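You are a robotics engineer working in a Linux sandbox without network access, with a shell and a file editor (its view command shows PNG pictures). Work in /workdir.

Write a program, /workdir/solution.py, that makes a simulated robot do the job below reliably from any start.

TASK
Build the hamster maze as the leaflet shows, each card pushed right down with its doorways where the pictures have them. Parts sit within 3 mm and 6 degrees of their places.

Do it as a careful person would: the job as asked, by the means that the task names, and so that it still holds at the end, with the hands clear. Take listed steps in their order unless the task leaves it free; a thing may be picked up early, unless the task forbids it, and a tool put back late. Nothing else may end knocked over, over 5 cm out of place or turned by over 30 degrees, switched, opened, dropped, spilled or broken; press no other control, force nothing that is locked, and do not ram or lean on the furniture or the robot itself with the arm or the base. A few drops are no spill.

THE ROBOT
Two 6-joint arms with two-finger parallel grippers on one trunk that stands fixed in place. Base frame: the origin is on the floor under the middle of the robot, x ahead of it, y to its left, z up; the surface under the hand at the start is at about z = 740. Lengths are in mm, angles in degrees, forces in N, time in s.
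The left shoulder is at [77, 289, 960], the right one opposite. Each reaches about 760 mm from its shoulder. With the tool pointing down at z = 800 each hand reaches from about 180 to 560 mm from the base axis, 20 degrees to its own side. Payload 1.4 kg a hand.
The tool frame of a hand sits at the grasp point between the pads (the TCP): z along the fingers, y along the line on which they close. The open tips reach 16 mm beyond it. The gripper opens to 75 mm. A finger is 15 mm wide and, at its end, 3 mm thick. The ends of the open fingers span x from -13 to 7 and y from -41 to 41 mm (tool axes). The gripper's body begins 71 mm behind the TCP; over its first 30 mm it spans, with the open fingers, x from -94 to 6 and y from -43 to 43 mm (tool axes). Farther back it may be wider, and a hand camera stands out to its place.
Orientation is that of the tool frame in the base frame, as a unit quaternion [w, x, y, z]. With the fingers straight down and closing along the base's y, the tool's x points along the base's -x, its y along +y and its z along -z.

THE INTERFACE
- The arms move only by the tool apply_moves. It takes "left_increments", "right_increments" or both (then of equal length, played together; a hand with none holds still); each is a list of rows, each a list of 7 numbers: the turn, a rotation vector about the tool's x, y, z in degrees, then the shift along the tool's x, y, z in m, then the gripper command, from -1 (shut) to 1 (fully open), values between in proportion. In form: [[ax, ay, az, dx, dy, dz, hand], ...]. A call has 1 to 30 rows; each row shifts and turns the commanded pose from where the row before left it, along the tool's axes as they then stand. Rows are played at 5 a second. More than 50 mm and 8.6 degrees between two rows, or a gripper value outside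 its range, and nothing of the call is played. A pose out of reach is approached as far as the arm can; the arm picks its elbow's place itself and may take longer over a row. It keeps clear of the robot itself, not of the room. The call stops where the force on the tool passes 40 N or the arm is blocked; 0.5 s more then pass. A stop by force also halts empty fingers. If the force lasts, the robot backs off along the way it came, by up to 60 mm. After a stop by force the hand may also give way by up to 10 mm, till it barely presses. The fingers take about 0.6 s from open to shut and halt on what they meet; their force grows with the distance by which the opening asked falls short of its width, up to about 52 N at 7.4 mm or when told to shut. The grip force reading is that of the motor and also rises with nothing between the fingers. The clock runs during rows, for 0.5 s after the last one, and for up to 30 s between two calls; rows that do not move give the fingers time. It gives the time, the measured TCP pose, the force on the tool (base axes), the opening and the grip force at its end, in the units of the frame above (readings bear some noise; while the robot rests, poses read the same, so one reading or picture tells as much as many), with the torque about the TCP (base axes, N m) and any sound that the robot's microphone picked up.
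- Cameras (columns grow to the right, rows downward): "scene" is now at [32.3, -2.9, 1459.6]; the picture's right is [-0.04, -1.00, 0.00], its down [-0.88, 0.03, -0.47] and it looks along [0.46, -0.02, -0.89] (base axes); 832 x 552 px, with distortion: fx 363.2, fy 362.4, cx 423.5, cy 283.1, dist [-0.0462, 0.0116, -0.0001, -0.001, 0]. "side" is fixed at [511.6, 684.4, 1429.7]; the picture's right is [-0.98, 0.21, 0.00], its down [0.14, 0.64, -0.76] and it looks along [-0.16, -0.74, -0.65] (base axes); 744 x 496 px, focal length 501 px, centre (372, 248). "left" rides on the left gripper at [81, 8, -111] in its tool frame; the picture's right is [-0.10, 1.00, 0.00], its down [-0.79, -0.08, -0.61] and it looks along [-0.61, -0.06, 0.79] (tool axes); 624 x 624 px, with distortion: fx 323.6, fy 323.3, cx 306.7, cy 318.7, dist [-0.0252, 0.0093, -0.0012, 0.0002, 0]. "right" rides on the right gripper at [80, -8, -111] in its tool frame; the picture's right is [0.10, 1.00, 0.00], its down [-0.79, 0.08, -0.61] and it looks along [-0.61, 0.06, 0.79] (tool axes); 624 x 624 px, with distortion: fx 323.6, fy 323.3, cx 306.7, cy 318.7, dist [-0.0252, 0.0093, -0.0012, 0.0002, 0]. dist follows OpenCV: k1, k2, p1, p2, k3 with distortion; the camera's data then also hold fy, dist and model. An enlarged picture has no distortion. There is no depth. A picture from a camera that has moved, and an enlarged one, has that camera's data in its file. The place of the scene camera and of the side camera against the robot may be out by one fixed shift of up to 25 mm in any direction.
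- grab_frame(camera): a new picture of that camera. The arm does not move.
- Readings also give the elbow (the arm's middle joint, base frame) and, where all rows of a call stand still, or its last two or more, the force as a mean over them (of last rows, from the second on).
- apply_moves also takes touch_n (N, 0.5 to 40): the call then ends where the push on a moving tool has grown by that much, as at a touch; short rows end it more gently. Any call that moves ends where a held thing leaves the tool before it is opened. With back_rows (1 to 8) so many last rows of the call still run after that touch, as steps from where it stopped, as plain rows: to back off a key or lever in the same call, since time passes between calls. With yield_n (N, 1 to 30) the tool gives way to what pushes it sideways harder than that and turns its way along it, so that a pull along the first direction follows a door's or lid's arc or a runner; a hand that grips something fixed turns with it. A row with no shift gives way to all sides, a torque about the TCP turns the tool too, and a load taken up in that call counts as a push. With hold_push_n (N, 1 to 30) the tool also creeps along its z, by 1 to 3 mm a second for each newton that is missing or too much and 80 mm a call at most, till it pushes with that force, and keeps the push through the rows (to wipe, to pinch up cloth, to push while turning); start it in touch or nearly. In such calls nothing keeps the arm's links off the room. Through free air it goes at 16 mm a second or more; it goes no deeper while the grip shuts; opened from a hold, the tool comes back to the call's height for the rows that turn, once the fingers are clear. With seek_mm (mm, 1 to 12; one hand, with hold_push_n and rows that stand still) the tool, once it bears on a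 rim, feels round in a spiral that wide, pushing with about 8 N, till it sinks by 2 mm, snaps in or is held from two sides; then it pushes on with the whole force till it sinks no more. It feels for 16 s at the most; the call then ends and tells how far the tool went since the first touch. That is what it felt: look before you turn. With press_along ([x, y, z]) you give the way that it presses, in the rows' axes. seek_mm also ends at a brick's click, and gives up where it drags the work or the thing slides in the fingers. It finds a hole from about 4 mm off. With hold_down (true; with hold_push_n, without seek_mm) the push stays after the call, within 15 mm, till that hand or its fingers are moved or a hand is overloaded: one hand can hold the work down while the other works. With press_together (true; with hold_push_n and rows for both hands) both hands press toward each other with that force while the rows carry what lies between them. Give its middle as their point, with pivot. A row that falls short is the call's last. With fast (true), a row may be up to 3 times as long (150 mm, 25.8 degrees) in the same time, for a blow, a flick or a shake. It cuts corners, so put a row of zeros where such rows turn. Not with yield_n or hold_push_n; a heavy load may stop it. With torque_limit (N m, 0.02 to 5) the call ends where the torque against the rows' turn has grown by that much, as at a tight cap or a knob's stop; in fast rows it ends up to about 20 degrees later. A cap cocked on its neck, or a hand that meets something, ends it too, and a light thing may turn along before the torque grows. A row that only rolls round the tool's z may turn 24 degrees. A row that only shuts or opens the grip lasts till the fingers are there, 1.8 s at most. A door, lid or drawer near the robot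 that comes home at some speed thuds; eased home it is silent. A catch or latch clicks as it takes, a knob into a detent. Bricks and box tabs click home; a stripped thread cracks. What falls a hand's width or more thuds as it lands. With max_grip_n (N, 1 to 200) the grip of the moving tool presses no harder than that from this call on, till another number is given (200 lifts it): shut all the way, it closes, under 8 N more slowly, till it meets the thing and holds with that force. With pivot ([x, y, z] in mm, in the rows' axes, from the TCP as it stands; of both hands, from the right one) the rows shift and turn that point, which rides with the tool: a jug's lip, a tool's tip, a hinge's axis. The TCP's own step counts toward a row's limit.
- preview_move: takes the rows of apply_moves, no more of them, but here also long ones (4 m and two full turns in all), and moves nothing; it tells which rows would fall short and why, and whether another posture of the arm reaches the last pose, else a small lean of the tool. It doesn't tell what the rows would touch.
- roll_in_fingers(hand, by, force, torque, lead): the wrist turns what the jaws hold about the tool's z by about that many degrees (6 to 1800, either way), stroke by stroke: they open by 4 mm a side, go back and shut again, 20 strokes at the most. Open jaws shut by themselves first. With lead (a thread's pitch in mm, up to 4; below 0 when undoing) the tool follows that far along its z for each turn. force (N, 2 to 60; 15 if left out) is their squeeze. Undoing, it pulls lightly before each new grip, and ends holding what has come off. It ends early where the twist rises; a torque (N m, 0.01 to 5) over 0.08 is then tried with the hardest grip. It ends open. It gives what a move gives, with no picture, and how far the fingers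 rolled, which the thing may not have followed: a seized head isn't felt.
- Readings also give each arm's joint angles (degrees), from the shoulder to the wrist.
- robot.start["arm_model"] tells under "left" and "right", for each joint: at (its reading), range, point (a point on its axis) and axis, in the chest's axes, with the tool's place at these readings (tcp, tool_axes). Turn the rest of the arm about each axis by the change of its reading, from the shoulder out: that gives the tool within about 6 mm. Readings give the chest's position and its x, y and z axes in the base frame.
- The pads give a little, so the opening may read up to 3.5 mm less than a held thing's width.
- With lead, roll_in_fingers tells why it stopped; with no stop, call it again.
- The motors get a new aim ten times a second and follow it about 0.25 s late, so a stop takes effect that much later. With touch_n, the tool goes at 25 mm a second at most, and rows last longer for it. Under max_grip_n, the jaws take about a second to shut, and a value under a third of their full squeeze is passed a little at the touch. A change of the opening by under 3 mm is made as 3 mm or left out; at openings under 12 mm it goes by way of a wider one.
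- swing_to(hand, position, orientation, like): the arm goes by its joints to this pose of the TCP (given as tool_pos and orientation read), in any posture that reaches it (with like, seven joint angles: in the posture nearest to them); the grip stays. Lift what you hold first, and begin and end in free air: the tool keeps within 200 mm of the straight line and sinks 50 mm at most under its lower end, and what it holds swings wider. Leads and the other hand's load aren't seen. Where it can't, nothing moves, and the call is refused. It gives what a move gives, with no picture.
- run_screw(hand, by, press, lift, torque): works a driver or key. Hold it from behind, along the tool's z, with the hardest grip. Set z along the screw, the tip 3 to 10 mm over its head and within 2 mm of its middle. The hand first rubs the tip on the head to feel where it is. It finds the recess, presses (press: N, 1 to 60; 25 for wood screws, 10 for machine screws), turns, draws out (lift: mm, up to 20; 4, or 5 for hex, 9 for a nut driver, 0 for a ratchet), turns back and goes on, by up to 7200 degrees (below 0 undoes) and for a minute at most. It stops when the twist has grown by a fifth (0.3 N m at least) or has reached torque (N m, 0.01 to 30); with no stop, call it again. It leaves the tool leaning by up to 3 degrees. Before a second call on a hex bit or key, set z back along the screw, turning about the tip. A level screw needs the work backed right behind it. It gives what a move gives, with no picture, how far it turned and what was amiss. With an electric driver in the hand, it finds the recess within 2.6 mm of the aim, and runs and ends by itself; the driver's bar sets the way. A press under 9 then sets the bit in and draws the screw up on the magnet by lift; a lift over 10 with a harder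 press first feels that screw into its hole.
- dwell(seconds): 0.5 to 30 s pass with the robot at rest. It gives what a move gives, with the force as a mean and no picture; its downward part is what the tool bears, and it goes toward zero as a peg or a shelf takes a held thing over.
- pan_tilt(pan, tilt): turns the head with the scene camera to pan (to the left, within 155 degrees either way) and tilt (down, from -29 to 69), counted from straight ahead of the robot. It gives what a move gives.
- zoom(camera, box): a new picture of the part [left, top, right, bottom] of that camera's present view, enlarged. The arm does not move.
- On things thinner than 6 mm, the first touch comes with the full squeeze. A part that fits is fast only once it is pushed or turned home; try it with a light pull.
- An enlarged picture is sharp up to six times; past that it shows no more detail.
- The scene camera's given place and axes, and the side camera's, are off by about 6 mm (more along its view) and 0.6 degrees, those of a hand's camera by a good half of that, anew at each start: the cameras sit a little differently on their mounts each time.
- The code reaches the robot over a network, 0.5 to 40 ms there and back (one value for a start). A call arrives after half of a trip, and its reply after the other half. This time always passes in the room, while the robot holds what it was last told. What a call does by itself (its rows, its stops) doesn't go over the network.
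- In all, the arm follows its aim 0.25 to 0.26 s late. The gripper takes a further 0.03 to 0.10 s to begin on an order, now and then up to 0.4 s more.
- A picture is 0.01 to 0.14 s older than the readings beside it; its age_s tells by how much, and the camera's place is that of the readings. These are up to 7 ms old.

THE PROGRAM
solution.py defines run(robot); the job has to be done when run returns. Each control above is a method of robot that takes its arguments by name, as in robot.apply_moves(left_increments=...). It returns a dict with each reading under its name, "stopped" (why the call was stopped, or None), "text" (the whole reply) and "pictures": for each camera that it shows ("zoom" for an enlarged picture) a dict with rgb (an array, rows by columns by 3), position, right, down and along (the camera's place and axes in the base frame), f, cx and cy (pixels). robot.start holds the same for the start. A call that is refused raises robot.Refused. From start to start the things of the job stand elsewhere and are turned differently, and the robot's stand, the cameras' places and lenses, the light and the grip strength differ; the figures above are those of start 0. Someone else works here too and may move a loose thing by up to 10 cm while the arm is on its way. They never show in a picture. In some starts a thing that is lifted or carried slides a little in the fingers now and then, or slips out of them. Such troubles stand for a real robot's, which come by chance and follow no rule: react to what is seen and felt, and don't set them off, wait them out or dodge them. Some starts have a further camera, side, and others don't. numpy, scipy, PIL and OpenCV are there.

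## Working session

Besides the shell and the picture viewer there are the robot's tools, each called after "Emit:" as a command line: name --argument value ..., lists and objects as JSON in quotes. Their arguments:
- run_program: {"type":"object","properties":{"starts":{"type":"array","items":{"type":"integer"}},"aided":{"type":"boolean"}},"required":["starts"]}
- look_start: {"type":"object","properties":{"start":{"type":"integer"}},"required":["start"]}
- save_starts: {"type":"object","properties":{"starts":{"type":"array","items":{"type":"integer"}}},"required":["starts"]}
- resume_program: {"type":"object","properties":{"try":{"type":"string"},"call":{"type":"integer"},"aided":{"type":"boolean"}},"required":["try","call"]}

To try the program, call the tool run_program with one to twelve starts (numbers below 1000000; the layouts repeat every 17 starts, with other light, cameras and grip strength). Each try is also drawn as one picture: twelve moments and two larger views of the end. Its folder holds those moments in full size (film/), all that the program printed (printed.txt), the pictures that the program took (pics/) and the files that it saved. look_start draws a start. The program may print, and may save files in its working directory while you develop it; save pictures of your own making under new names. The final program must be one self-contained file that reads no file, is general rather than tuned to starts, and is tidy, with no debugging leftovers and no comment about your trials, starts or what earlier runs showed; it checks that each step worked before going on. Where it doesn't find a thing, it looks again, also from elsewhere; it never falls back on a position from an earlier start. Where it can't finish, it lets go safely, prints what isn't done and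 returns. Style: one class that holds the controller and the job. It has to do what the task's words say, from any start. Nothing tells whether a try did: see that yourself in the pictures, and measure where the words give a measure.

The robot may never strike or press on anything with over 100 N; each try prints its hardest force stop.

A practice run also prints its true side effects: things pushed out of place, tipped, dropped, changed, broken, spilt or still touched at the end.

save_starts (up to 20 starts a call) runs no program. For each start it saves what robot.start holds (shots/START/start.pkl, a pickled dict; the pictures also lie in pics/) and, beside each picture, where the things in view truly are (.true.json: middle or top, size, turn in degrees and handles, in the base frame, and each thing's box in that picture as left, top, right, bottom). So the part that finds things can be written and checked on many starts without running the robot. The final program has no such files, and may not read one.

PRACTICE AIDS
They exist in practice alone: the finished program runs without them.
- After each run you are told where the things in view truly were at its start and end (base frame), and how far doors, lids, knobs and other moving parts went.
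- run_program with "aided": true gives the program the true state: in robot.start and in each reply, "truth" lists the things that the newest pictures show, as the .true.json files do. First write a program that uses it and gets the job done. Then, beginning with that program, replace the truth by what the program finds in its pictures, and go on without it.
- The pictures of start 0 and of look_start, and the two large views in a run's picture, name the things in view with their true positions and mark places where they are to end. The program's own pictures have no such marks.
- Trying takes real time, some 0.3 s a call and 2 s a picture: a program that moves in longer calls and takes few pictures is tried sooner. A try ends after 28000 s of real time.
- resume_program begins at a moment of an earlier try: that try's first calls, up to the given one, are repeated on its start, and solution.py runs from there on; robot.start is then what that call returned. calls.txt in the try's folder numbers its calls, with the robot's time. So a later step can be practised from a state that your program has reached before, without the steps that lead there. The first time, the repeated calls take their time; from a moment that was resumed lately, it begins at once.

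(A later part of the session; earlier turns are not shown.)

```bash
cd /workdir && cat src/e_parts.py src/f_class.py
```

```text
# ---------------------------------------------------------------- the parts, in the leaflet's order
# A part has its pose, its goal, the turns that leave it looking the same (twins), its feet, the height over
# its goal at which it meets its seat (rim), and the miss along its x and y that the seat takes (slack).
# A loose part also has the ways in which it can rest, and those in which it may be set down on the way (stands).

FINGERTIP = np.array([1.0, 0, 16])
MOVE_COST = 7.0
SIGHT_LINE = np.linspace((4, 0, 0), (81, 0, -111), 40)
STOPS = [(0, 0, FLOOR), (-42, 10, FLOOR), (30, 25, FLOOR), (-70, 330, 0), (0, 335, 0), (-110, -200, 0), (-110, -300, 0)]


def grasp_at(frame, lean, reach, width, cost):
    """A grasp: the tool's pose in the part's frame, closing along a frame's y with the tips so far past its origin."""
    return Bag(tool=frame @ spin(1, lean) @ DOWN @ shift(z=reach) @ pose(-FINGERTIP), width=width, cost=cost)


def top_grasps(height, places, depths):
    return [grasp_at(spin(2, yaw) @ shift(x, 0, height - depth), lean, 0, 4, abs(x) / 30 + (max(depths) - depth) / 6)
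            for yaw in (0, 180) for x in places for depth in depths for lean in range(-50, 56, 5)]


def ring_grasps(frame, reaches, width, cost):
    """Whole rings of 36 grasps round a frame's y."""
    return [grasp_at(frame, lean, reach, width, cost + (max(reaches) - reach) / 4)
            for reach in reaches for lean in range(0, 360, 10)]


def new_part(name, body, start, goal, half, rim, slack, grasps, **more):
    feet = np.array([(x * half[0], y * half[1], 0) for x in (-1, 1) for y in (-1, 1)])
    if start is not None:
        palms = carried(np.array([grasp.tool for grasp in grasps]), palm_points())
        grasps = [grasp for grasp, palm in zip(grasps, palms) if distances(palm, body).min() > 5]
    usual = dict(twins=np.eye(4)[None], skews=[(0, 0, 0)], squeeze=200, skin=body.points[::2], entry=np.zeros(3),
                 middle=corners_of(body).mean((0, 1)))
    return Bag(name=name, shape=body, pose=start, goal=goal, feet=feet, rim=rim, slack=np.array(slack), grasps=grasps,
               rise=max(45, rim + 20), home=start, loose=start is None, known=start is not None, done=False,
               **{**usual, **more})


def loose_part(name, body, goal, half, slack, grasps, middle, rests, stands, twin_step, **more):
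    return new_part(name, body, None, goal, half, 3.55, slack, grasps, middle=np.array(middle, float),
                    rests=[rest @ inv(pose(middle)) for rest in rests], stands=stands,
                    twins=np.array([spin(2, angle) for angle in range(0, 360, twin_step)]), **more)


def cup():
    def rings(profile, count):
        return np.array([start for radius, z in profile for start, _ in circle(0, 0, radius, z, count)])
    grasps = [grasp for z in (11, 15) for grasp in ring_grasps(shift(z=z), (0, 4, 8), 30.5, 0)]
    rests = [np.eye(4), spin(0, 180)] + [spin(2, yaw) @ spin(0, roll) for roll in (88, 45, 135) for yaw in range(0, 360, 15)]
    return loose_part("purple cup", cup_shape(), shift(*RING, FLOOR), (0, 0), (2.5, 2.5), grasps, (0, 0, 11), rests, rests[:26], 15,
                      skin=rings([(13.6, 0), (14.8, 1.5), (15, 8), (15.25, 14.5), (15.5, 21), (14.2, 22)], 16),
                      core=rings(itertools.product((6, 12), (4, 11, 19)), 8), paint=cup_purple, span=190, squeeze=9,
                      skews=list(itertools.product((0, -6, 6, -12, 12), (0, -12, 12), (0,))))


def hurdle(name, y):
    grasps = [grasp for x in (0, -8, 8, -16, 16) for grasp in ring_grasps(shift(x, 0, 9), (-2, 1, 4), 12, x * x / 120)]
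    grasps += ring_grasps(shift(z=9) @ spin(2, 90), (-2, 1, 4), 44, 0.5)
    grasps += [grasp for x in (0, -16, 16) for roll in (90, -90)
               for grasp in ring_grasps(shift(x, 0, 9) @ spin(0, roll), (0, 3), 18, 0.5 + x * x / 120)]
    rests = [spin(2, yaw) @ spin(1, pitch) @ spin(0, roll)
             for pitch, rolls in ((0, (0, 45, 90, 135, 180)), (22, (0, 90, -90, 180)), (45, (0, 90, -90, 180)), (90, (0,)))
             for roll in rolls for yaw in range(0, 180 if pitch == roll % 180 == 0 else 360, 12)]
    stands = [spin(2, yaw) @ spin(0, roll) for roll in (0, 90, -90, 180) for yaw in range(0, 180, 15)]
    lengths = np.linspace(-22, 22, 9)
    skin = [(x, s * y, z) for x in lengths for s in (1, -1) for y, z in ((5, 0), (6, 1.5), (6, 8.5), (6, 15.5), (4, 18))]
    core = itertools.product(lengths * 0.86, (-3.5, 3.5), (3, 9, 15))
    return loose_part(name, hurdle_shape(), shift(0, y, FLOOR) @ spin(2, 90), (22, 5), (0.8, 1.7), grasps, (0, 0, 9), rests, stands,
                      180, skin=np.array(skin), core=np.array(list(core)), paint=hurdle_paint, span=95, squeeze=20,
                      skews=list(itertools.product(range(-18, 19, 6), range(-24, 25, 8), (0, -4, 4))))


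def flag(start, goal):
    body, hands = flag_shape(), [hand_shape(8), hand_shape(28)]
    pennant = body.points[body.points[:, 0] > 7]
    sweep = np.vstack([pennant - [0, 0, rise] for rise in (0, 15, 30, 45)])
    grasps = [grasp_at(spin(2, yaw) @ shift(z=z), lean, 1, 8, abs(z - 75) / 40)
              for yaw in range(0, 360, 10) for z in (62, 70, 78, 86) for lean in range(-65, 41, 5)]
    grasps = [grasp for grasp in grasps if distances(apply(inv(grasp.tool), pennant), hands[0]).min() > 0.7
              and distances(apply(inv(grasp.tool), sweep), hands[1]).min() > 3]
    return new_part("flag", body, start, goal, (0, 0), 27.5, (1.5, 1.5), grasps)


def kit_parts():
    across, parts = spin(2, -90), [cup(), hurdle("right hurdle", -93), hurdle("left hurdle", 93)]
    for name, y, x, doors in (("blue", 190, -31, (-93, 31, 93)), ("yellow", 252, 31, (-93, -31, 93))):
        parts.append(new_part(name + " card", card_shape(121, 56, doors, top_slits=(-62, 0, 62)), shift(15, y),
                              shift(x, 0, FLOOR) @ across, (121, 2), 56, (1, 2), top_grasps(56, range(-60, 61, 15), (16, 22))))
    for name, y, seat, doors in (("pink", -232, 62, (-62, 62)), ("white", -284, 0, (0, 62)), ("orange", -180, -62, (-62,))):
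        parts.append(new_part(name + " card", card_shape(90, 56, doors, low_slits=(-31, 31)), shift(35, y),
                              shift(0, seat, FLOOR), (90, 2), 56, (1, 2), top_grasps(56, range(-56, 57, 7), (12, 16, 20))))
    for name, x, side in (("green", 75, -1), ("red", 0, 1)):
        parts.append(new_part(name + " gate", card_shape(24, 76), shift(x, -345) @ across,
                              shift(side * 98.5, -side * 93, FLOOR) @ across, (24, 2), 56, (1.5, 2),
                              top_grasps(76, range(-12, 13, 6), (12, 16)), entry=np.array([2.0 * side, 0, 0]),
                              skews=[(0, 0, 0), (-5, 0, 0), (5, 0, 0)]))
    return parts + [flag(shift(100, 345) @ across, shift(*SOCKET, FLOOR) @ across)]


def hand_points(width):
    return np.vstack([finger_points(width), palm_points()])


def skewed(skew):
    """A tool's turn about its x and z at the fingertips, and its shift along x."""
    return pose(FINGERTIP) @ spin(0, skew[0]) @ spin(2, skew[1]) @ shift(skew[2]) @ pose(-FINGERTIP)


def least_gape(skew):
    """By how much the fingers must open beyond a part's width to get round it."""
    return 5 + abs(skew[0]) / 5.5 + abs(skew[1]) / 3.3


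def grasp_costs(arm, relief, frames, grasps, gape, rise, skew=(0, 0, 0)):
    """Cost of each grasp on a part at each pose, with the fingers so much wider and room to rise; inf if it fails."""
    tools = np.asarray(frames)[..., None, :, :] @ (np.array([grasp.tool for grasp in grasps]) @ skewed(skew))
    widths = np.broadcast_to([grasp.width for grasp in grasps], tools.shape[:-2])
    costs = np.full(widths.shape, np.inf)
    live = (tools[..., 2, 2] < -0.3) & (np.abs(tools[..., 2, 1]) < 0.36)
    leeway = np.minimum(joints_for(arm, tools[live])[1], joints_for(arm, shift(z=rise) @ tools[live])[1])
    costs[live] = np.where(leeway > 7, 40 / np.maximum(leeway, 7) + 5 * (1 + tools[live][:, 2, 2]), np.inf)
    live = np.isfinite(costs)
    costs[live] += 2.5 * (headroom(relief, carried(tools[live], SIGHT_LINE), 1).min(-1) < 0)
    for width in np.unique(widths):
        places, skin = np.argwhere(np.isfinite(costs) & (widths == width)), hand_points(width + gape)
        for k in range(0, len(places), 2000):
            chosen = places[k:k + 2000]
            points = carried(tools[tuple(chosen.T)], skin)
            for wide, high, cost in ((8, 2.5, 0.5), (5, 2, 1.2), (3, 1.5, 3), (2, 1.2, 5), (1, 1, 8), (0, 0.5, 12), (-1, 0, np.inf)):
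                close = headroom(relief, points, wide).min(-1) < high
                chosen, points = chosen[close], points[close]
                costs[tuple(chosen.T)] += cost
    return costs + abs(skew[0]) * (0.1 + widths / 90) + abs(skew[1]) / 5 + abs(skew[2]) / 3


def standing(part, rotation, spot):
    """Pose of a part that is turned so and stands on a spot."""
    return pose(spot - apply(rotation, part.middle) * [1, 1, 0] - [0, 0, apply(rotation, part.skin)[:, 2].min()]) @ rotation


def least(values):
    return np.unravel_index(values.argmin(), values.shape)


def seat_costs(arm, part, relief, grasps):
    return 1.3 * grasp_costs(arm, relief, part.goal @ part.twins, grasps, 2, part.rise - 8)


def stopovers(arms, part, relief):
    """Poses in which a loose part can be set down, the cost from each to its goal, and that of each arm's grasps."""
    stops = np.array([standing(part, rotation, spot) for spot in STOPS for rotation in part.stands])
    stops = stops[headroom(relief, carried(stops, part.skin), 14).min(1) > -0.5]
    there = np.array([grasp_costs(arm, relief, stops[:, None] @ part.twins, part.grasps, 9, 25).min(1) for arm in arms])
    rings = there.reshape(*there.shape[:2], -1, 36)
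    tipped = np.min([np.roll(rings, k, -1) + k * k for k in range(-2, 3)], 0).reshape(there.shape)
    onward = direct = np.array([seat_costs(arm, part, relief, part.grasps).min(0) for arm in arms])
    for _ in range(4):
        costs = (there + [grasp.cost for grasp in part.grasps] + onward[:, None]).min((0, 2)) + MOVE_COST
        onward = np.minimum(direct, (tipped + costs[:, None]).min(1))
    return stops, costs, onward


def best_pick(arms, part, relief):
    """The arm and grasp that begin the cheapest chain of moves to a part's goal."""
    picks = np.array([[grasp_costs(arm, relief, part.pose @ part.twins, part.grasps, least_gape(skew), 25, skew)
                       for skew in part.skews] for arm in arms])
    first = picks.min((1, 2)) + [grasp.cost for grasp in part.grasps]
    onward = np.array([seat_costs(arm, part, relief, part.grasps).min(0) for arm in arms])
    if part.loose and (first + onward).min() > first.min() + MOVE_COST + 2:
        onward = stopovers(arms, part, relief)[2]
    a, g = least(first + onward)
    skew, twin = least(picks[a, ..., g])
    return Bag(cost=first[a, g] + onward[a, g], arm=arms[a], grasp=part.grasps[g], twin=part.twins[twin], skew=part.skews[skew])


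def best_place(arms, arm, relief):
    """Where to put the part in a hand, as it is held: at its goal, or else at a stop, tipped a little if need be."""
    part, grasp = arm.held, Bag(tool=inv(arm.hold), width=arm.width + 1)
    costs = seat_costs(arm, part, relief, [grasp])[:, 0]
    places = [Bag(cost=costs.min(), pose=part.goal @ part.twins[costs.argmin()], rest=None)]
    if part.loose and costs.min() > MOVE_COST + 4:
        stops, onward, _ = stopovers(arms, part, relief)
        frames, middle = stops[:, None] @ part.twins, pose(apply(arm.hold, part.middle))
        for angle in range(-20, 21, 10):
            tipped = grasp.tool @ middle @ spin(1, angle) @ inv(middle)
            costs = grasp_costs(arm, relief, frames, [Bag(tool=tipped, width=grasp.width)], 9, 25)[..., 0] + onward[:, None]
            rest = frames[least(costs)]
            frame = rest @ tipped @ arm.hold
            lift = apply(rest, part.skin)[:, 2].min() - apply(frame, part.skin)[:, 2].min()
            places.append(Bag(cost=costs.min() + angle**2 / 100, pose=shift(z=lift) @ frame, rest=rest))
    return min(places, key=lambda place: place.cost)


def widest_gape(relief, tool, width, least_one):
    """The widest opening beyond a width at which the fingers keep clear of all, up to 22 mm."""
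    gapes = [gape for gape in (22, 16, 12, 9, 6) if headroom(relief, apply(tool, hand_points(width + gape)), 3).min() > 0.5
             or headroom(relief, apply(tool, hand_points(width + gape)), 3).min() >= headroom(relief, apply(tool, hand_points(width)), 0).min()]
    return max(gapes + [least_one])

# ---------------------------------------------------------------- the job


class MazeBuilder:
    """Moves the arms, looks through the cameras and builds the maze part by part."""

    class Setback(Exception):
        """A step that did not work."""

    def __init__(self, robot):
        self.robot = robot
        self.arms = [new_arm(hand) for hand in SIDES]
        self.parts = kit_parts()
        self.maze, self.board, self.room = maze_shape(), board_shape(), shape()
        self.head_error, self.ruled_out = np.eye(4), []
        for arm in self.arms:
            arm.joints = arm.aim = inverse(arm.hand, reading_pose(robot.start, arm.hand))[0]
            arm.width = robot.start[arm.hand + "_gripper_width"]

    # ------------------------------------------------------------ moving

    def note(self, arm, reply, path=()):
        """Take in the readings after a path; the joints trail their motors by the gears' play."""
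        motors = inverse(arm.hand, reading_pose(reply, arm.hand))[0]
        for joints in [*(motors + step - path[-1] for step in path), motors]:
            arm.joints = np.clip(arm.joints, joints - PLAY, joints + PLAY)
        arm.slack, arm.width = (arm.joints - motors) / PLAY, reply[arm.hand + "_gripper_width"]

    def send(self, arm, aims, **options):
        """Play joint aims as rows; tells whether all of them were played."""
        rows, last = [], forward(arm.hand, arm.aim)
        for aim in aims:
            aim = np.clip(aim, np.maximum(JOINT_LOW + 1, [-180, -180, 29, -180, -180, -180]), JOINT_HIGH - 1)
            whole = gap(last, forward(arm.hand, aim))
            count = int(max(size(whole[:3]) / 42, size(whole[3:]) / 7.5)) + 1
            for joints in np.linspace(arm.aim, aim, count + 1)[1:]:
                step, last = gap(last, forward(arm.hand, joints)), forward(arm.hand, joints)
                rows.append([*step[3:], *step[:3] / 1000, arm.grip])
            arm.aim = aim
        for k in range(0, len(rows), 30):
            reply = self.robot.apply_moves(**{arm.hand + "_increments": np.array(rows[k:k + 30]).tolist()}, **options)
            if reply["stopped"] or "as far as the arm can" in reply["text"]:
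                self.log("SHORT", arm.hand, reply["stopped"], [l for l in reply["text"].split("\n") if " as far" in l])  #D
                return self.catch_up(arm, reply), False
        return reply, True

    def catch_up(self, arm, reply):
        """After a call that ended early, set the arm's aim to where it stands."""
        arm.aim = inverse(arm.hand, reading_pose(reply, arm.hand))[0]
        try:
            return self.robot.swing_to(hand=arm.hand, position=reply[arm.hand + "_tool_pos"],
                                       orientation=reply[arm.hand + "_orientation"])
        except self.robot.Refused:
            return reply

    def play(self, arm, path, free=True, insist=False, lead=0.0):
        """Follow a path of joint angles, with each aim leading by its joint's friction.

        In free air the friction is learnt anew; to insist is to keep a lead that has not yet moved its joint.
        """
        start = last = arm.joints
        lag = arm.aim - start if insist else np.clip(arm.aim - start, *arm.friction)
        low, high, aims = np.minimum(arm.friction[0], lag), np.maximum(arm.friction[1], lag), []
        for joints in path:
            lag, last = np.clip(lag + 8 * (joints - last), low, high), joints
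            aims.append(joints + lag + lead)
        reply, whole = self.send(arm, aims)
        self.note(arm, reply, path)
        self.trace(arm, path, start, free, reply)  #D
        if arm.held and arm.width < arm.held_width - 2:
            raise self.Setback("the " + arm.held.name + " has slipped out of the fingers")
        if free and whole:
            run = path[-1] - [start, *path][-min(3, len(path)) - 1]
            for row, sign in enumerate((-1, 1)):
                went = (sign * run > 0.3) & (sign * (arm.joints - start) > 0.25)
                found = sign * np.clip(sign * (arm.aim - arm.joints), 0.2 * FRICTION, 2.5 * FRICTION)
                arm.friction[row] += 0.6 * went * (found - arm.friction[row])
        return whole

    def set_grip(self, arm, width, **options):
        arm.grip = float(np.clip(width / 37.5 - 1, -1, 1))
        self.note(arm, self.send(arm, [arm.aim] * 3, **options)[0])

    def stroke(self, arm, target, step=5.0, **options):
        """Go straight up or down to a tool pose, along the upright line through it."""
        above = tool_at(arm)[2, 3] - target[2, 3]
        heights = np.linspace(above, 0, int(abs(above) / step) + 2)[1:]
        return self.play(arm, joints_for(arm, np.array([shift(z=z) @ target for z in heights]))[0], **options)

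    def things(self, without=None):
        """All that stands on and about the board, other than the maze."""
        return joined([self.room] + [moved(part.pose, part.shape) for part in self.parts
                                     if part.pose is not None and part is not without])

    def scenery(self, without=None):
        return solid(joined([self.maze, self.board, self.things(without)]))

    def hand_skin(self, arm):
        """Points on a hand and on what it holds, in the tool's frame."""
        return np.vstack([hand_points(arm.width)] + ([apply(arm.hold, arm.held.skin)] if arm.held else []))

    def lifted(self, arm, joints, rise):
        """Joint angles that hold the tool higher, drawn toward the shoulder as far as the reach demands."""
        tool = tool_at(arm, joints)
        inward = unit((arm_mount(arm, arm.errors) @ [60, 300 * SIDES[arm.hand], 0, 1] - tool[:, 3])[:2])
        options, leeway = joints_for(arm, np.array([shift(*inward * k, rise) @ tool for k in range(0, 121, 10)]))
        return options[np.argmax(leeway > 8)] if rise and leeway.max() > 8 else joints - [0, rise / 7, 0, 0, 0, 0]

    def route(self, arm, goal):
        """A path to joint angles that keeps the hand and its load over everything, or the best there is."""
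        relief = relief_of(self.scenery(arm.held))
        skin = self.hand_skin(arm)
        routes = []
        for first, second in sorted(itertools.product((0, 30, 70, 120), repeat=2), key=sum):
            stops = [arm.joints, self.lifted(arm, arm.joints, first), self.lifted(arm, goal, second), goal]
            path = [joints for a, b in chain(stops) if size(b - a) > 0.01
                    for joints in np.linspace(a, b, int(size((b - a) * [8, 8, 7, 5, 5, 4]) / 10) + 2)[1:]]
            points = carried(np.array([tool_at(arm, joints) for joints in [arm.joints, *path, goal]]), skin)
            away = np.minimum(*(np.linalg.norm(points - end, axis=-1) for end in (points[0], points[-1])))
            room = np.select([away < 25, away < 50], [headroom(relief, points, wide) for wide in (0, 5)],
                             headroom(relief, points, 12))
            shortfall = max(0, (np.minimum(14, away / 4) - room)[away > 8].max(initial=0))
            routes.append((shortfall, len(routes), path or [goal]))
            if not shortfall:
                break
        shortfall, _, path = min(routes)
        self.log("route", len(routes), round(shortfall, 1), len(path))  #D
        if shortfall > 10:
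            raise self.Setback("there is no free way for the " + arm.hand + " hand")
        return path

    def travel(self, arm, goal):
        for _ in range(3):
            path = self.route(arm, goal)
            if self.play(arm, path[1:-3:2] + path[-3:]):
                return
        raise self.Setback("the " + arm.hand + " arm is blocked")

    def park(self, arm):
        if size(arm.joints - PARKED) > 6:
            self.travel(arm, PARKED)

    def approach(self, arm, target, rise):
        """Go to a safe height over a tool pose, with the other arm out of the way."""
        self.park(self.arms[arm is self.arms[0]])
        room = headroom(relief_of(self.scenery(arm.held)), apply(target, self.hand_skin(arm)), 7).min()
        self.travel(arm, self.lifted(arm, joints_for(arm, target)[0], np.clip(4 - room, rise, 80)))

    def settle(self, arm, target, point, allowed, rounds=5):
        """Bring a point of the tool to where a tool pose has it, by the few joints that pay their scatter.

        allowed is the miss that counts as one: shifts and turns in the axes of the point's frame.
        """
        for _ in range(rounds):
            slopes = slopes_of(lambda joints: tool_at(arm, joints) @ point, arm.joints) / allowed[:, None]
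            miss = gap(tool_at(arm) @ point, target @ point) / allowed
            choices = []
            for used in map(np.array, itertools.product((False, True), repeat=6)):
                step = used * np.linalg.solve((slopes * used).T @ (slopes * used) + 0.01 * np.eye(6), (slopes * used).T @ miss)
                choices.append((size(miss - slopes @ step)**2 + 0.7 * size(slopes * SCATTER * used)**2, tuple(step)))
            cost, step = min(choices)
            if cost > size(miss)**2 - 0.5:
                return
            self.play(arm, [arm.joints + step], insist=True)
```

```bash
cd /workdir && cat src/g_see.py src/h_job.py src/y_run.py
```

```text
    # ------------------------------------------------------------ seeing

    def picture(self, camera, box=None):
        if box is None:
            return make_view(self.robot.grab_frame(camera=camera)["pictures"][camera])
        return make_view(self.robot.zoom(camera=camera, box=[int(edge) for edge in box])["pictures"]["zoom"])

    def enlarged(self, camera, view, point, span):
        """An enlarged picture of so many mm of a view round a point."""
        whole = np.array(view.rgb.shape[1::-1])
        half = whole / 2 * np.clip(span * scale_at(view, point) / whole[1], 1 / 6, 1)
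        centre = np.clip(project(view, point), half, whole - half)
        closer = self.picture(camera, np.round([*centre - half, *centre + half]))
        closer.camera, closer.screen = view.camera @ inv(view.given) @ closer.camera, view.screen
        return closer

    def robot_shape(self):
        """The arms, hands and platform in the kit's frame."""
        bodies = [moved(self.arms[0].base, shape([PLATFORM]))]
        for arm in self.arms:
            true = arm.joints + joint_errors(arm, arm.joints, arm.errors)
            bodies += [moved(arm_mount(arm, arm.errors), arm_shape(arm.hand, true)), moved(tool_at(arm), hand_shape(arm.width))]
        return joined(bodies)

    def find_mount(self, arm):
        """Where the hand's camera sits, from the outline of the open fingers in its pictures."""
        self.set_grip(arm, 75)
        start = self.robot.start
        given = inv(reading_pose(start, arm.hand)) @ make_view(start["pictures"][arm.hand]).camera
        views = [self.picture(arm.hand), make_view(start["pictures"][arm.hand])]
        for view in views:
            view.camera = np.eye(4)
        outline = moved(inv(given), finger_outline(arm.width))
        fit = max((fit_edges(views, outline, shift(z=depth), [2, 2, 5, 0.3, 0.3, 0.3], [14, 10, 7, 5, 3, 2, 2])
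                   for depth in (0, -6, 6)), key=lambda fit: fit.share)
        self.log("mount", arm.hand, fit.share, fit.step)  #D
        arm.mount = given @ inv(fit.pose)

    def find_kit(self):
        """Find the board and the leaflet with the head's camera."""
        for arm in self.arms:
            arm.base = np.eye(4)
        kit = joined([self.maze, self.board] + [moved(part.pose, part.shape) for part in self.parts if not part.loose])
        for pan, tilt in ((3, 58), (20, 52), (-15, 52), (3, 68), (45, 50), (-45, 50)):
            self.robot.pan_tilt(pan=pan, tilt=tilt)
            self.robot.dwell(seconds=0.5)
            view = self.picture("scene")
            view.screen = self.robot_shape()
            fit = max((fit_edges([view], kit, shift(z=z) @ start, [20, 20, 15, 1, 1, 2], [12, 8, 6, 4, 3, 2, 2])
                       for z in (0, 15) for start in board_poses(view, 757)), key=lambda fit: fit.share)
            self.log("kit", fit.share, fit.pose[:3, 3], turn_vector(fit.pose))  #D
            if fit.share > 0.6 and fit.count > 300:
                break
        else:
            raise self.Setback("the kit is not to be seen")
        level = pose(fit.pose[:3, 3]) @ spin(2, heading(fit.pose))
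        for arm in self.arms:
            arm.base = inv(level)
        self.head_error = level @ inv(fit.pose)
        view.camera, view.screen = inv(fit.pose) @ view.camera, joined([self.robot_shape(), kit])
        trials = [shift(x, y, TABLE) @ spin(2, angle)
                  for x in range(150, 300, 8) for y in range(-200, 201, 8) for angle in range(-18, 19, 3)]
        leaflet = search(view, leaflet_shape(), shift(200, 0, TABLE), trials, np.array([8, 8, 0.3, 0.1, 0.1, 2]), 4, enough=0.85)
        self.log("leaflet", leaflet.share, leaflet.pose[:3, 3], heading(leaflet.pose))  #D
        stands = [leaflet.pose] if leaflet.share > 0.55 else [shift(165, y, TABLE) for y in (-200, 200)]
        self.room = solid(joined([moved(frame, leaflet_shape()) for frame in stands] + [moved(inv(level), shape([PLATFORM]))]))

    def overview(self, pan, tilt):
        """A picture from the head, with the camera's place corrected by the kit's edges."""
        self.robot.pan_tilt(pan=pan, tilt=tilt)
        self.robot.dwell(seconds=0.5)
        view = self.picture("scene")
        view.camera, view.screen = self.arms[0].base @ self.head_error @ view.given, self.robot_shape()
        fit = fit_edges([view], self.landmarks(), np.eye(4), [6, 6, 6, 0.7, 0.7, 0.7], [6, 4, 3, 2, 2])
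        self.log("overview", fit.share, fit.step)  #D
        if fit.share > 0.6:
            view.camera = inv(fit.pose) @ view.camera
        return view

    def look(self, arm):
        """A picture from a hand, with the camera's place corrected by the kit's edges; the arm's model learns from it."""
        doubt = np.sqrt(np.diag(foresee(arm)))
        tool, view = tool_at(arm), self.picture(arm.hand)
        view.camera = tool @ arm.mount
        view.screen = moved(tool, joined([hand_shape(arm.width)] + ([moved(arm.hold, arm.held.shape)] if arm.held else [])))
        fit = fit_kit(view, self.landmarks(arm.held), tool[:3, 3], doubt)
        found = inv(fit.pose) @ tool
        self.log("look", arm.hand, round(fit.share, 2), int(fit.count), gap(tool, found), fit.doubt[[0, 1, 2, 5]])  #D
        if fit.share > 0.5 and fit.count > 80:
            learn(arm, found, np.repeat([0.1 + 2 * fit.doubt[:3].max(), 0.03 + 2 * fit.doubt[3:].max()], 3))
            view.camera = found @ arm.mount
        view.tool = view.camera @ inv(arm.mount)
        self.keep(arm, view)  #D
        return view

    def look_at(self, arm, part):
        """A hand's picture of a part, with all else as its screen."""
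        view = self.look(arm)
        view.screen = joined([moved(view.tool, hand_shape(arm.width)), self.scenery(part)])
        return view

    def landmarks(self, held=None):
        """What a camera steers by: all that stands still, with the edges of what stands exactly."""
        return joined([self.maze, self.board, self.room] + [
            moved(part.pose, solid(part.shape) if part.loose or part.done else part.shape)
            for part in self.parts if part.pose is not None and part is not held])

    def survey(self):
        """Give a first pose to the loose parts that have none, from enlarged pictures of the head."""
        missing = [part for part in self.parts if part.loose and part.pose is None]
        scores = {part.name: 0.5 for part in missing}
        for arm in self.arms:
            self.park(arm)
        for pan, tilt in ((3, 58), (35, 55), (-30, 55)):
            view = self.overview(pan, tilt)
            for y, x in itertools.product((260, -260), (-110, 130)):
                if min(scores.values()) > 0.8:
                    return
                tile = self.enlarged("scene", view, (x, y, 0), 370)
                for part in missing:
                    paint, scenery = part.paint(tile), self.scenery(part)
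                    tile.screen = joined([self.robot_shape(), scenery])
                    for point in sightings(tile, paint, self.things(part), (-260, -520), (270, 520), 5):
                        if scores[part.name] < 0.8 and all(size((point - other)[:2]) > 20 for other in self.ruled_out):
                            fit = locate(tile, part, paint, point, relief_of(scenery))
                            self.log("sighting", part.name, point, fit and (round(float(fit.score), 2), apply(fit.pose, part.middle)))  #D
                            if fit and fit.score > scores[part.name]:
                                part.pose, scores[part.name] = fit.pose, fit.score

    def viewpoint(self, part, avoid):
        """The arm and the tool pose that show a loose part best, from another side than the poses to avoid."""
        point, scenery = apply(part.pose, part.middle), self.scenery(part)
        tools = np.array([pose(point) @ spin(2, yaw) @ spin(1, lean) @ DOWN @ shift(z=-far)
                          for yaw in range(0, 360, 20) for lean in (-45, -30, -15, 0, 15) for far in (80, 120)])
        tools = tools[headroom(relief_of(scenery), carried(tools, hand_points(75)), 15).min(1) > 15]
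        options = [(np.inf, None, None)]
        for arm in self.arms:
            for tool, joints, leeway in zip(tools, *joints_for(arm, tools)):
                if leeway > 10:
                    camera = tool @ arm.mount
                    cost = 12 * hidden(camera[:3, 3], apply(part.pose, part.core), scenery).mean() + size(camera[:3, 3] - point) / 40
                    cost += 4 * unit(camera[:3, 3]) @ camera[:3, 2] + 40 / leeway + abs(joints[5]) / 60 + 3 * tool[2, 2]
                    options.append((cost + sum(6 * max(0, tool[:3, 0] @ other[:3, 0]) for other in avoid), arm, tool))
        return min(options, key=lambda option: option[0])[1:]

    def examine(self, arm, part):
        """Find a loose part near its last pose in a hand's enlarged pictures; tells whether it is there."""
        view, point = self.look_at(arm, part), apply(part.pose, part.middle)
        spots = sightings(view, part.paint(view), self.things(part), np.round(point[:2] - 120), np.round(point[:2] + 120), 3)
        for spot in sorted(spots, key=lambda spot: size(spot - point)):
            closer = self.enlarged(arm.hand, view, spot, part.span)
            fit = locate(closer, part, part.paint(closer), spot, relief_of(self.scenery(part)))
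            self.log("examine", part.name, spot, fit and (round(float(fit.score), 2), round(float(fit.share), 2), int(fit.count), apply(fit.pose, part.middle), fit.pose[:3, 2], fit.rivals))  #D
            if fit and fit.score > 0.62 and fit.cover > 0.4:
                part.pose, part.known = fit.pose, True
                break
        return part.known

    def find(self, part):
        """Make sure of where a loose part lies and how."""
        for _ in range(4):
            if part.pose is None:
                self.survey()
            if part.pose is None:
                break
            tried = []
            for _ in range(2):
                arm, tool = self.viewpoint(part, tried)
                if arm:
                    tried.append(tool)
                    self.approach(arm, tool, 0)
                    self.set_grip(arm, 75)
                    if self.examine(arm, part):
                        self.ruled_out = []
                        return
            self.ruled_out.append(apply(part.pose, part.middle))
            part.pose = None
        raise self.Setback("the " + part.name + " is not to be found")

    def follow(self, arm, part):
        """Look again at a part that is about to be taken, and correct its pose."""
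        view = self.look_at(arm, part)
        if part.loose:
            closer = self.enlarged(arm.hand, view, apply(part.pose, part.middle), part.span)
            fit = refine(closer, part, part.paint(closer), part.pose, 2.5)
            part.known = fit.share > 0.4 and fit.cover > 0.45
            self.log("follow", round(fit.share, 2), int(fit.count), round(fit.cover, 2), fit.step)  #D
            if not part.known:
                raise self.Setback("the " + part.name + " is not where it was")
            part.pose = fit.pose
        else:
            fit = fit_edges([view], part.shape, part.pose, [1, 0.5, 0.2, 2, 0.1, 0.2], (6, 4, 3, 2, 2), part.middle)
            self.log("standing", round(fit.share, 2), int(fit.count), fit.step, fit.doubt)  #D

    def find_hold(self, arm, part, grasp):
        """The pose in the tool's frame of a part that has just been gripped and still stands."""
        view = self.look_at(arm, part)
        if not part.loose:
            fit = fit_edges([view], part.shape, part.pose, [1, 0.5, 0.2, 2, 0.1, 0.5], (6, 4, 3, 2, 2), part.middle)
            self.log("gripped", round(fit.share, 2), int(fit.count), fit.step, gap(grasp, inv(fit.pose) @ view.tool))  #D
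            return inv(grasp @ nudge(gap(grasp, inv(fit.pose) @ view.tool) * [1, 0, 1, 0, 1, 0]))
        before = inv(view.tool) @ part.pose
        squared = inv(grasp @ nudge(gap(grasp, inv(before)) * [1, 0, 1, 0, 1, 0]))
        middle = apply(squared, part.middle)
        centred = pose(middle - apply(before, part.middle)) @ before
        closer, fits = self.enlarged(arm.hand, view, apply(view.tool, middle), part.span * 0.9), []
        for hold in (squared, blend(squared, centred, 0.5), centred):
            start = pose(apply(view.tool, middle))
            body = moved(inv(start) @ view.tool @ hold, part.shape)
            reaches = np.maximum(2, np.array([2.5, 1.6, 1, 0.7, 0.5, 0.4]) * scale_at(closer, start[:3, 3]))
            fits.append(fit_edges([closer], body, start, [1.5, 1.5, 0.4, 3, 3, 4], reaches))
            fits[-1].hold = inv(view.tool) @ fits[-1].pose @ inv(start) @ view.tool @ hold
            self.log("gripped", round(fits[-1].share, 2), int(fits[-1].count), fits[-1].step, fits[-1].doubt, gap(inv(squared), inv(fits[-1].hold)))  #D
        return max(fits, key=lambda fit: fit.share).hold

    def watch(self, arm):
        """Look at the kit and at the part in the hand, which may have slid; gives the part's pose."""
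        part = arm.held
        view = self.look_at(arm, part)
        body = moved(arm.hold, part.shape)
        still = fit_edges([view], body, view.tool, [0.05, 0.3, 0.05, 0.4, 0.05, 0.4], (4, 3, 2, 2))
        slid = fit_edges([view], body, view.tool, [4, 0.3, 4, 0.4, 6, 0.4], (14, 10, 6, 4, 3, 2, 2))
        self.log("held", round(still.share, 2), int(still.count), still.step[[1, 3, 5]], "slid", round(slid.share, 2), int(slid.count), slid.step[[0, 2, 4]], slid.doubt[[0, 2, 4]])  #D
        if slid.share > still.share + 0.15:
            arm.hold = inv(view.tool) @ slid.pose @ arm.hold
        elif still.share > 0.5 and not part.loose:
            arm.hold = inv(view.tool) @ still.pose @ arm.hold
        return view.tool @ arm.hold

    # ------------------------------------------------------------ handling

    def pick(self, part):
        """Take a part up; gives the arm that holds it."""
        relief = relief_of(self.scenery(part))
        move = best_pick(self.arms, part, relief)
        if move.cost == np.inf:
            raise self.Setback("no hand can bring the " + part.name + " to its place")
        arm, grasp, width = move.arm, move.grasp.tool @ skewed(move.skew), move.grasp.width
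        part.pose = part.pose @ move.twin
        gape = widest_gape(relief, part.pose @ grasp, width, least_gape(move.skew))
        self.log("PICK", part.name, arm.hand, round(move.cost, 1), "width", width, "gape", gape, move.skew, (part.pose @ grasp)[:3, 2], (part.pose @ grasp)[:3, 3])  #D
        self.set_grip(arm, width + gape)
        self.approach(arm, part.pose @ grasp, 45)
        self.follow(arm, part)
        self.stroke(arm, shift(z=24) @ part.pose @ grasp)
        self.follow(arm, part)
        self.settle(arm, shift(z=22) @ part.pose @ grasp, pose(FINGERTIP), np.array([2, 0.4 + gape / 20, 4, 1.5, 2, 1.5]))
        self.stroke(arm, part.pose @ grasp, 4)
        self.follow(arm, part)
        self.settle(arm, part.pose @ grasp, pose(FINGERTIP), np.array([1.2, 1.5 if part.loose else 0.7, 1, 1.2, 2, 1]))
        self.log("at grasp", gap(part.pose @ grasp @ pose(FINGERTIP), tool_at(arm) @ pose(FINGERTIP)))  #D
        self.set_grip(arm, 0, max_grip_n=part.squeeze)
        self.log("width", arm.width)  #D
        if not max(1.5, width - 4.5) < arm.width < width + gape - 1.5:
            part.known = not part.loose
            self.set_grip(arm, width + gape)
            raise self.Setback("the fingers have missed the " + part.name)
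        arm.hold = self.find_hold(arm, part, move.grasp.tool @ shift(move.skew[2]))
        arm.held, arm.held_width = part, arm.width
        self.rise(arm, 35)
        self.watch(arm)
        return arm

    def rise(self, arm, height):
        self.stroke(arm, shift(z=height) @ tool_at(arm), free=False)

    def release(self, arm, rest):
        """Let go of the part in a hand, which then has the given pose, and draw the hand up."""
        part, arm.held = arm.held, None
        self.play(arm, [arm.joints], free=False)
        gape = widest_gape(relief_of(self.scenery(part)), tool_at(arm), arm.width, max(5, 12.5 - arm.width))
        self.set_grip(arm, arm.width + gape)
        part.pose = rest
        self.rise(arm, 45)

    def set_down(self, arm, place):
        """Put a loose part down on its way."""
        part = arm.held
        self.approach(arm, place.pose @ inv(arm.hold), 45)
        self.watch(arm)
        self.stroke(arm, shift(z=12) @ place.pose @ inv(arm.hold))
        self.watch(arm)
        for depth in (2, 5, 8):
            self.stroke(arm, shift(z=-depth) @ place.pose @ inv(arm.hold), 3, free=False)
            self.log("set down", gap(place.pose, tool_at(arm) @ arm.hold), (tool_at(arm) @ arm.hold)[2, 3] - place.pose[2, 3])  #D
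            if (tool_at(arm) @ arm.hold)[2, 3] < place.pose[2, 3] + 1:
                break
        self.release(arm, place.rest)
        part.known = False
        self.set_grip(arm, arm.width + 20)
        self.examine(arm, part)

    def misses(self, part, frame, goal):
        """How far each foot is from its goal, in the goal's axes."""
        return apply(inv(goal) @ frame, part.feet) - part.feet

    def line_up(self, arm, goal, height):
        """Bring the part in a hand to a height over a pose, as exactly as its seat demands."""
        part = arm.held
        allowed = np.array([*part.slack * 0.45, 3, 1, 0.7, np.degrees(0.45 * part.slack[1] / max(20, part.feet[:, 0].max()))])
        self.stroke(arm, shift(z=height + 3) @ goal @ inv(arm.hold), 3)
        for _ in range(3):
            miss = self.misses(part, self.watch(arm), goal)
            self.log("hover", miss[[0, 3]].ravel())  #D
            if (np.abs(miss[:, :2]) < 0.7 * part.slack).all():
                break
            self.settle(arm, shift(z=height) @ goal @ inv(arm.hold), arm.hold, allowed)

    def lower(self, arm, goal, rim):
        """Lower the part in a hand into its seat, sliding it toward the seat where it catches; tells whether it is down."""
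        part = arm.held

        def at(height, aside=(0, 0, 0)):
            return joints_for(arm, pose(aside) @ shift(z=height) @ goal @ inv(arm.hold))[0]

        def entry(height):
            return part.entry * np.interp(height - rim, [-25, -9, -3], [0, -1.5, 1])

        height = (tool_at(arm) @ arm.hold)[2, 3] - goal[2, 3]
        for _ in range(4):
            while True:
                wanted = max(min(height, rim) - 12, -6)
                self.play(arm, [at(z, entry(z)) for z in np.linspace(height, wanted, int((height - wanted) / 3) + 2)[1:]], free=False)
                miss = self.misses(part, tool_at(arm) @ arm.hold, goal)
                self.log("down", round(wanted, 1), miss[[0, 3]].ravel())  #D
                height = miss[:, 2].mean()
                if height > wanted + 5 or height < 1:
                    break
            miss = self.misses(part, self.watch(arm), goal)
            self.log("stuck?", miss[[0, 3]].ravel())  #D
            height = miss[:, 2].mean()
            if height < 1.2 and miss[:, 2].max() < 1.7:
                return True
            way = goal[:3, :2] @ unit(miss[:, :2].mean(0) / part.slack**2)
            self.play(arm, [at(height - 3, -way * far) for far in (0, 1.5, 3, 4.5, 6, 7.5)], free=False)
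            self.log("slide", way, self.misses(part, tool_at(arm) @ arm.hold, goal)[[0, 3]].ravel())  #D
            height = self.misses(part, tool_at(arm) @ arm.hold, goal)[:, 2].mean()
        return False

    def insert(self, arm, goal):
        part = arm.held
        self.approach(arm, goal @ inv(arm.hold), part.rise)
        self.watch(arm)
        for attempt in range(6):
            self.line_up(arm, pose(part.entry) @ goal, part.rim + 5)
            if self.lower(arm, goal, part.rim):
                break
            self.stroke(arm, shift(z=part.rim + 14) @ goal @ inv(arm.hold), 4, free=False)
        self.log("ATTEMPTS", part.name, attempt + 1)  #D
        self.release(arm, goal)
        part.done = True
        view = self.look_at(arm, part)
        fit = fit_edges([view], part.shape, goal, [1, 1, 2, 2, 1, 1], (6, 4, 3, 2, 2), part.middle)
        self.log("placed", round(fit.share, 2), int(fit.count), fit.step, fit.doubt)  #D

    def advance(self, part):
        """Bring a part to its goal, or a move nearer to it."""
        for other in self.parts:
            if other.loose and not other.known:
                self.find(other)
        arm = self.pick(part)
        place = best_place(self.arms, arm, relief_of(self.scenery(part)))
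        self.log("PLACE", round(place.cost, 1), place.pose[:3, 3], place.pose[:3, 2], place.rest is None)  #D
        if place.rest is None:
            self.insert(arm, place.pose)
        else:
            self.set_down(arm, place)

    def recover(self):
        for arm in self.arms:
            if arm.held and arm.width < arm.held_width - 2:
                arm.held.pose, arm.held.known, arm.held = tool_at(arm) @ arm.hold, False, None
            if tool_at(arm)[2, 3] < 100:
                self.rise(arm, 45)

    def build(self):
        for arm in self.arms:
            self.play(arm, list(np.linspace(arm.joints, POISED, 14)[1:]))
            self.find_mount(arm)
        self.find_kit()
        for arm in self.arms:
            self.look(arm)
        for part in self.parts[:self.LIMIT]:
            for _ in range(8):
                try:
                    if not part.done:
                        self.advance(part)
                except self.Setback as setback:
                    self.log("SETBACK", setback)  #D
                    self.recover()
        for arm in self.arms:
            self.park(arm)


def run(robot):
    MazeBuilder(robot).build()
```

```bash
cd /workdir && grep -n -A12 "def cup_shape" src_ctx3/b_model.py; cat dev/t32.py; echo ------; cat dev/t33.py; echo -----; cat dev/lib.py; cat dev/lim3.py; cat L; cat dev/v.py; ls; ls runs 2>/dev/null | tail -30
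```

```text
138:def cup_shape():
139-    rings = [(15.5, 21), (14.2, 22), (12.3, 22), (13.6, 0)]
140-    lines = [line for radius, z in rings for line in circle(0, 0, radius, z, 36)]
141-    return joined([post(0, 0, 14.9, 1.5, 8), post(0, 0, 15.15, 8, 14.5), post(0, 0, 15.4, 14.5, 21),
142-                   solid(post(0, 0, 13.8, 0, 22)), shape(lines=lines)])
143-
144-
145-def flag_shape():
146-    pennant = shape([((4, -0.5, 92), (22, 0.5, 106)), ((22, -0.5, 97), (40, 0.5, 101))],
147-                    chain([(4, 0, 112), (40, 0, 99), (4, 0, 86)]), 3)
148-    return joined([post(0, 0, 4, 0, 115), pennant, shape(lines=circle(0, 0, 4, 0.3, 8))])
149-
150-
import sys;A=sys.argv[1:];sys.argv=sys.argv[:1]
__name__='x';exec(open('/workdir/dev/t21.py').read())
KIT=fullkit();V=[]
def shrink(w,k):
    if k>=1: return w
    n=round(w.rgb.shape[0]*k);k=n/w.rgb.shape[0];w.rgb=cv2.resize(w.rgb,(n,n),interpolation=cv2.INTER_AREA);w.smooth=cv2.GaussianBlur(w.rgb,(0,0),.8);w.focal=w.focal*k;w.centre=(w.centre+.5)*k-.5;return w
P=cup()
for run in DATA:
    D=load_data(run);scen=joined([KIT,D['room']]);rel=relief_of(scen)
    for v in D['views']:
        if v['kind']=='handzoom' and 'cup' in D['things'][v['thing']]['name']:
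            t=D['things'][v['thing']];w=data_view(v);w.screen=joined([w.screen,solid(scen)]);w=shrink(w,3.3/scale_at(w,t['p']))
            f=locate(w,P,P.paint(w),t['p'],rel);V.append((w,f));print(D['n'],t['tilt'],'sc %.2f sh %.2f n %d'%(f.score,f.share,f.count),apply(f.pose,P.middle)-t['p'],f.pose[:3,2],f.rivals)
for IN in(11.6,12,12.4):
  for FL in(1.5,2.5,3.5,5):
    P.shape=cup_shape(IN,FL);print(IN,FL,np.mean([refine(w,P,P.paint(w),f.pose,1).share for w,f in V]))
P=cup();ims=[]
for w,f in V:
    k=2;im=overlay(w,P.shape,f.pose,k=k,col=(0,255,0));c=(project(w,apply(f.pose,P.middle))*k).astype(int);im=np.pad(im,((150,150),(150,150),(0,0)));ims.append(im[c[1]:c[1]+300,c[0]:c[0]+300])
sheet(ims,4)
------
import sys;A=sys.argv[1:];sys.argv=sys.argv[:1]
__name__='x';exec(open('/workdir/dev/t21.py').read())
KIT=fullkit();V=[]
P=cup()
def mkcup(rings,IN=12.9,FL=1):
    lines = [line for radius, z in rings for line in circle(0, 0, radius, z, 36)]
    wall = []
    for radius, low, high in ((14.9, 1.5, 8), (15.15, 8, 14.5), (15.4, 14.5, 21)):
        wall += [((IN, -0.259 * radius, low), (0.966 * radius, 0.259 * radius, high), spin(2, a)) for a in range(0, 360, 30)]
        lines += [((0, 0, low), (0, 0, high), side * radius) for side in (1, -1)]
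    return joined([shape(wall, lines, 3), solid(post(0, 0, 13.8, 0, FL))])
old=joined([post(0, 0, 14.9, 1.5, 8), post(0, 0, 15.15, 8, 14.5), post(0, 0, 15.4, 14.5, 21),solid(post(0, 0, 13.8, 0, 22)), shape(lines=[l for r,z in [(15.5, 21), (14.2, 22), (12.3, 22), (13.6, 0)] for l in circle(0,0,r,z,36)])])
P.shape=old
for run in DATA:
    D=load_data(run);scen=joined([KIT,D['room']]);rel=relief_of(scen)
    for v in D['views']:
        if v['kind']=='handzoom' and 'cup' in D['things'][v['thing']]['name']:
            t=D['things'][v['thing']];w=data_view(v);w.screen=joined([w.screen,solid(scen)]);w0=Bag(**vars(w))
            k=3.3/scale_at(w,t['p']);n=round(w.rgb.shape[0]*k);k=n/w.rgb.shape[0];w.rgb=cv2.resize(w.rgb,(n,n),interpolation=cv2.INTER_AREA);w.smooth=cv2.GaussianBlur(w.rgb,(0,0),.8);w.focal=w.focal*k;w.centre=(w.centre+.5)*k-.5
            f=locate(w,P,P.paint(w),t['p'],rel);V.append((w,f,w0));print(D['n'],t['tilt'],'sc %.2f sh %.2f n %d'%(f.score,f.share,f.count),apply(f.pose,P.middle)-t['p'],f.pose[:3,2],f.rivals)
pickle.dump([(vars(w),f.pose) for w,f,_ in V],open('/tmp/cups.pkl','wb'))
B=mkcup([]);B=solid(B)
def ev(r,z):
    b=joined([B,shape(lines=circle(0,0,r,z,60))]);tot=0;n=0
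    for w,f,w0 in V:
        p,u=in_sight(w0,b,f.pose)
        if len(p):
            o,c=find_steps(w0,*traces(w0,f.pose,p,u),3);tot+=(np.minimum(1,2*c)*np.exp(-(o/1.5)**2)).sum();n+=len(p)
    return tot/max(n,1),n
for rs,zs in((np.arange(11.6,16.1,.3),(20,21,22)),(np.arange(8,12.6,.5),(1.5,2.5,3.5,5,7)),(np.arange(13,15.6,.3),(0,.7,1.4,2.1))):
    print('    ',rs)
    for z in zs: print('%4.1f'%z,np.array([ev(r,z)[0] for r in rs]),ev(rs[-2],z)[1])
-----
import glob,pickle,json,time,sys
_s=''.join(open(_f).read() for _f in sorted(glob.glob('/workdir/src/[a-y]*_*.py')));open('/tmp/all.py','w').write(_s);exec(compile(_s,'/tmp/all.py','exec'))
np.set_printoptions(precision=2,suppress=True,linewidth=190)
def loadpic(path):
    path=path.replace('.png','').replace('.json','')
    d=json.load(open(path+'.json'));d['rgb']=cv2.imread(path+'.png')[:,:,::-1].copy()
    return d
LAY=[(373,-40),(373,60),(473,10),(423,10),(373,-40),(473,60),(473,110),(423,10),(373,60),(523,-40),(373,110),(473,-40),(373,160),(423,60),(423,110),(423,160),(423,160)]
def overlay(view,body,frame,im=None,col=(255,0,255),k=1):
    if im is None: im=cv2.resize(view.rgb[:,:,::-1].astype(np.uint8),None,fx=k,fy=k,interpolation=cv2.INTER_CUBIC)
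    P,T=in_sight(view,body,frame,9999)
    if len(P):
      for a,b in zip(project(view,apply(frame,P-T*.7)),project(view,apply(frame,P+T*.7))): cv2.line(im,tuple((((a+.5)*k-.5)*16).astype(int)),tuple((((b+.5)*k-.5)*16).astype(int)),col,1,16,4)
    return im
def sheet(ims,n,path='/tmp/a.png',w=None):
    if w: ims=[cv2.resize(i,(w,round(w*ims[0].shape[0]/ims[0].shape[1])),interpolation=cv2.INTER_AREA) for i in ims]
    ims=list(ims)+[np.zeros_like(ims[0])]*(-len(ims)%n)
    cv2.imwrite(path,np.vstack([np.hstack(ims[i:i+n]) for i in range(0,len(ims),n)]))
def rpose(r,h):
    q=r[h+'_orientation'];return pose(r[h+'_tool_pos'],Rotation.from_quat([*q[1:],q[0]]).as_matrix())
def fullkit():
    L=[maze_shape(),board_shape()]
    for y,d in((190,(-93,31,93)),(252,(-93,-31,93))): L.append(moved(shift(15,y),card_shape(121,56,d,(-62,0,62))))
    for y,d in((-180,(-62,)),(-232,(-62,62)),(-284,(0,62))): L.append(moved(shift(35,y),card_shape(90,56,d,(),(-31,31))))
    for x in(0,75): L.append(moved(shift(x,-345)@spin(2,-90),card_shape(24,76)))
    L.append(moved(shift(100,345)@spin(2,-90),flag_shape()))
    return joined(L)
def coarse(v,K,F,pivot):
    eye=v.camera
    g=np.arange(-7.5,7.6,1.25)
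    tr=[eye@nudge(np.array([0,0,0,a,b,c]))@inv(eye)@F for a in g for b in g for c in np.arange(-6,6.1,2)]
    rk=rank_poses(v,K,F,tr,5);best=None;used=[]
    for T in rk:
        if any(np.abs(gap(T,U)[3:]).max()<1.5 for U in used): continue
        used.append(T)
        f=fit_edges([v],K,T,[15,15,15,3,3,3],[14,10,7,5,3,2,2],apply(inv(F),pivot),700)
        if best is None or f.share>best.share: best=f;best.n=len(used)
        if len(used)>=5 or best.share>.6: break
    return best
def load_data(run):
    D=pickle.load(open(run+'/data.pkl','rb'));fs=sorted(f for f in glob.glob(run+'/pics/*.png') if '/000_' not in f)
    n=int(run.split('start')[1]);cx,cy=LAY[n%17]
    for t in D['things']: t['p']=np.array(t['centre'])-[cx,cy,757]
    for v in D['views']:
        v['file']=fs[v['pic']-1]
    D['n']=n;D['room']=Bag(**D['room']);return D
def data_view(v):
    w=make_view(loadpic(v['file']));w.camera=v['camera'];w.screen=Bag(**v['screen']);return w
DATA=sorted(glob.glob('/workdir/runs/01[34]_start*'))
MazeBuilder.LIMIT=3
#!/bin/bash
# usage: ./L start  -> log of the newest run of that start
d=$(ls -d /workdir/runs/*_start$1 | tail -1); sed 's/array//g; s/np.float64//g; s/  */ /g; s/\[ /[/g; s/ \]/]/g' $d/log.txt
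# usage: v.py start n1 n2 ... : overlays of looks at those call numbers
import sys;A=sys.argv[1:]
exec(open('/workdir/dev/lib.py').read())
run=sorted(glob.glob('/workdir/runs/*_start'+A[0]))[-1] if not A[0].startswith('runs') else A[0]
K,T=pickle.load(open(run+'/log.pkl','rb'));fs=sorted(f for f in glob.glob(run+'/pics/*.png') if '/000_' not in f);parts=kit_parts();ims=[]
for a in A[1:]:
    n,*z=a.split(':');k=min(K,key=lambda k:abs(k['n']-int(n)));v=make_view(loadpic(fs[k['pic']-1]));v.camera=k['camera'];zoom=float(z[0]) if z else 1
    if len(z)>1: im=cv2.resize(v.rgb[:,:,::-1].astype(np.uint8),None,fx=zoom,fy=zoom,interpolation=cv2.INTER_CUBIC)
    else:
      im=overlay(v,joined([maze_shape(),board_shape()]),np.eye(4),k=zoom,col=(255,255,0))
      for i,(p,P) in enumerate(zip(parts,k['poses'])):
        if i==k['held']: P=k['tool']@k['hold']
        if P is not None and (p.loose or i==k['held']): overlay(v,p.shape,P,im,(0,255,0),zoom)
    c=np.clip((project(v,apply(k['tool'],[0,0,12]))*zoom).astype(int),312,np.array(im.shape[1::-1])-312);im=im[c[1]-312:c[1]+312,c[0]-312:c[0]+312].copy()
    cv2.putText(im,str(k['n']),(5,25),0,.8,(0,0,255),2);ims.append(im)
sheet(ims,min(3,len(ims)),w=520 if len(ims)>2 else None)
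L
build.py
dev
mont.py
pics
runs
shots
solution.py
src
src_ctx3
start0
tab.py
002_start3
003_start3
004_start3
005_start3
006_start3
006_start7
007_start3
007_start7
008_start3
009_start3
011_start1
012_start1
013_start17
013_start19
014_start20
014_start22
014_start23
014_start24
014_start25
014_start26
014_start27
014_start28
014_start29
014_start33
015_start0
015_start1
```

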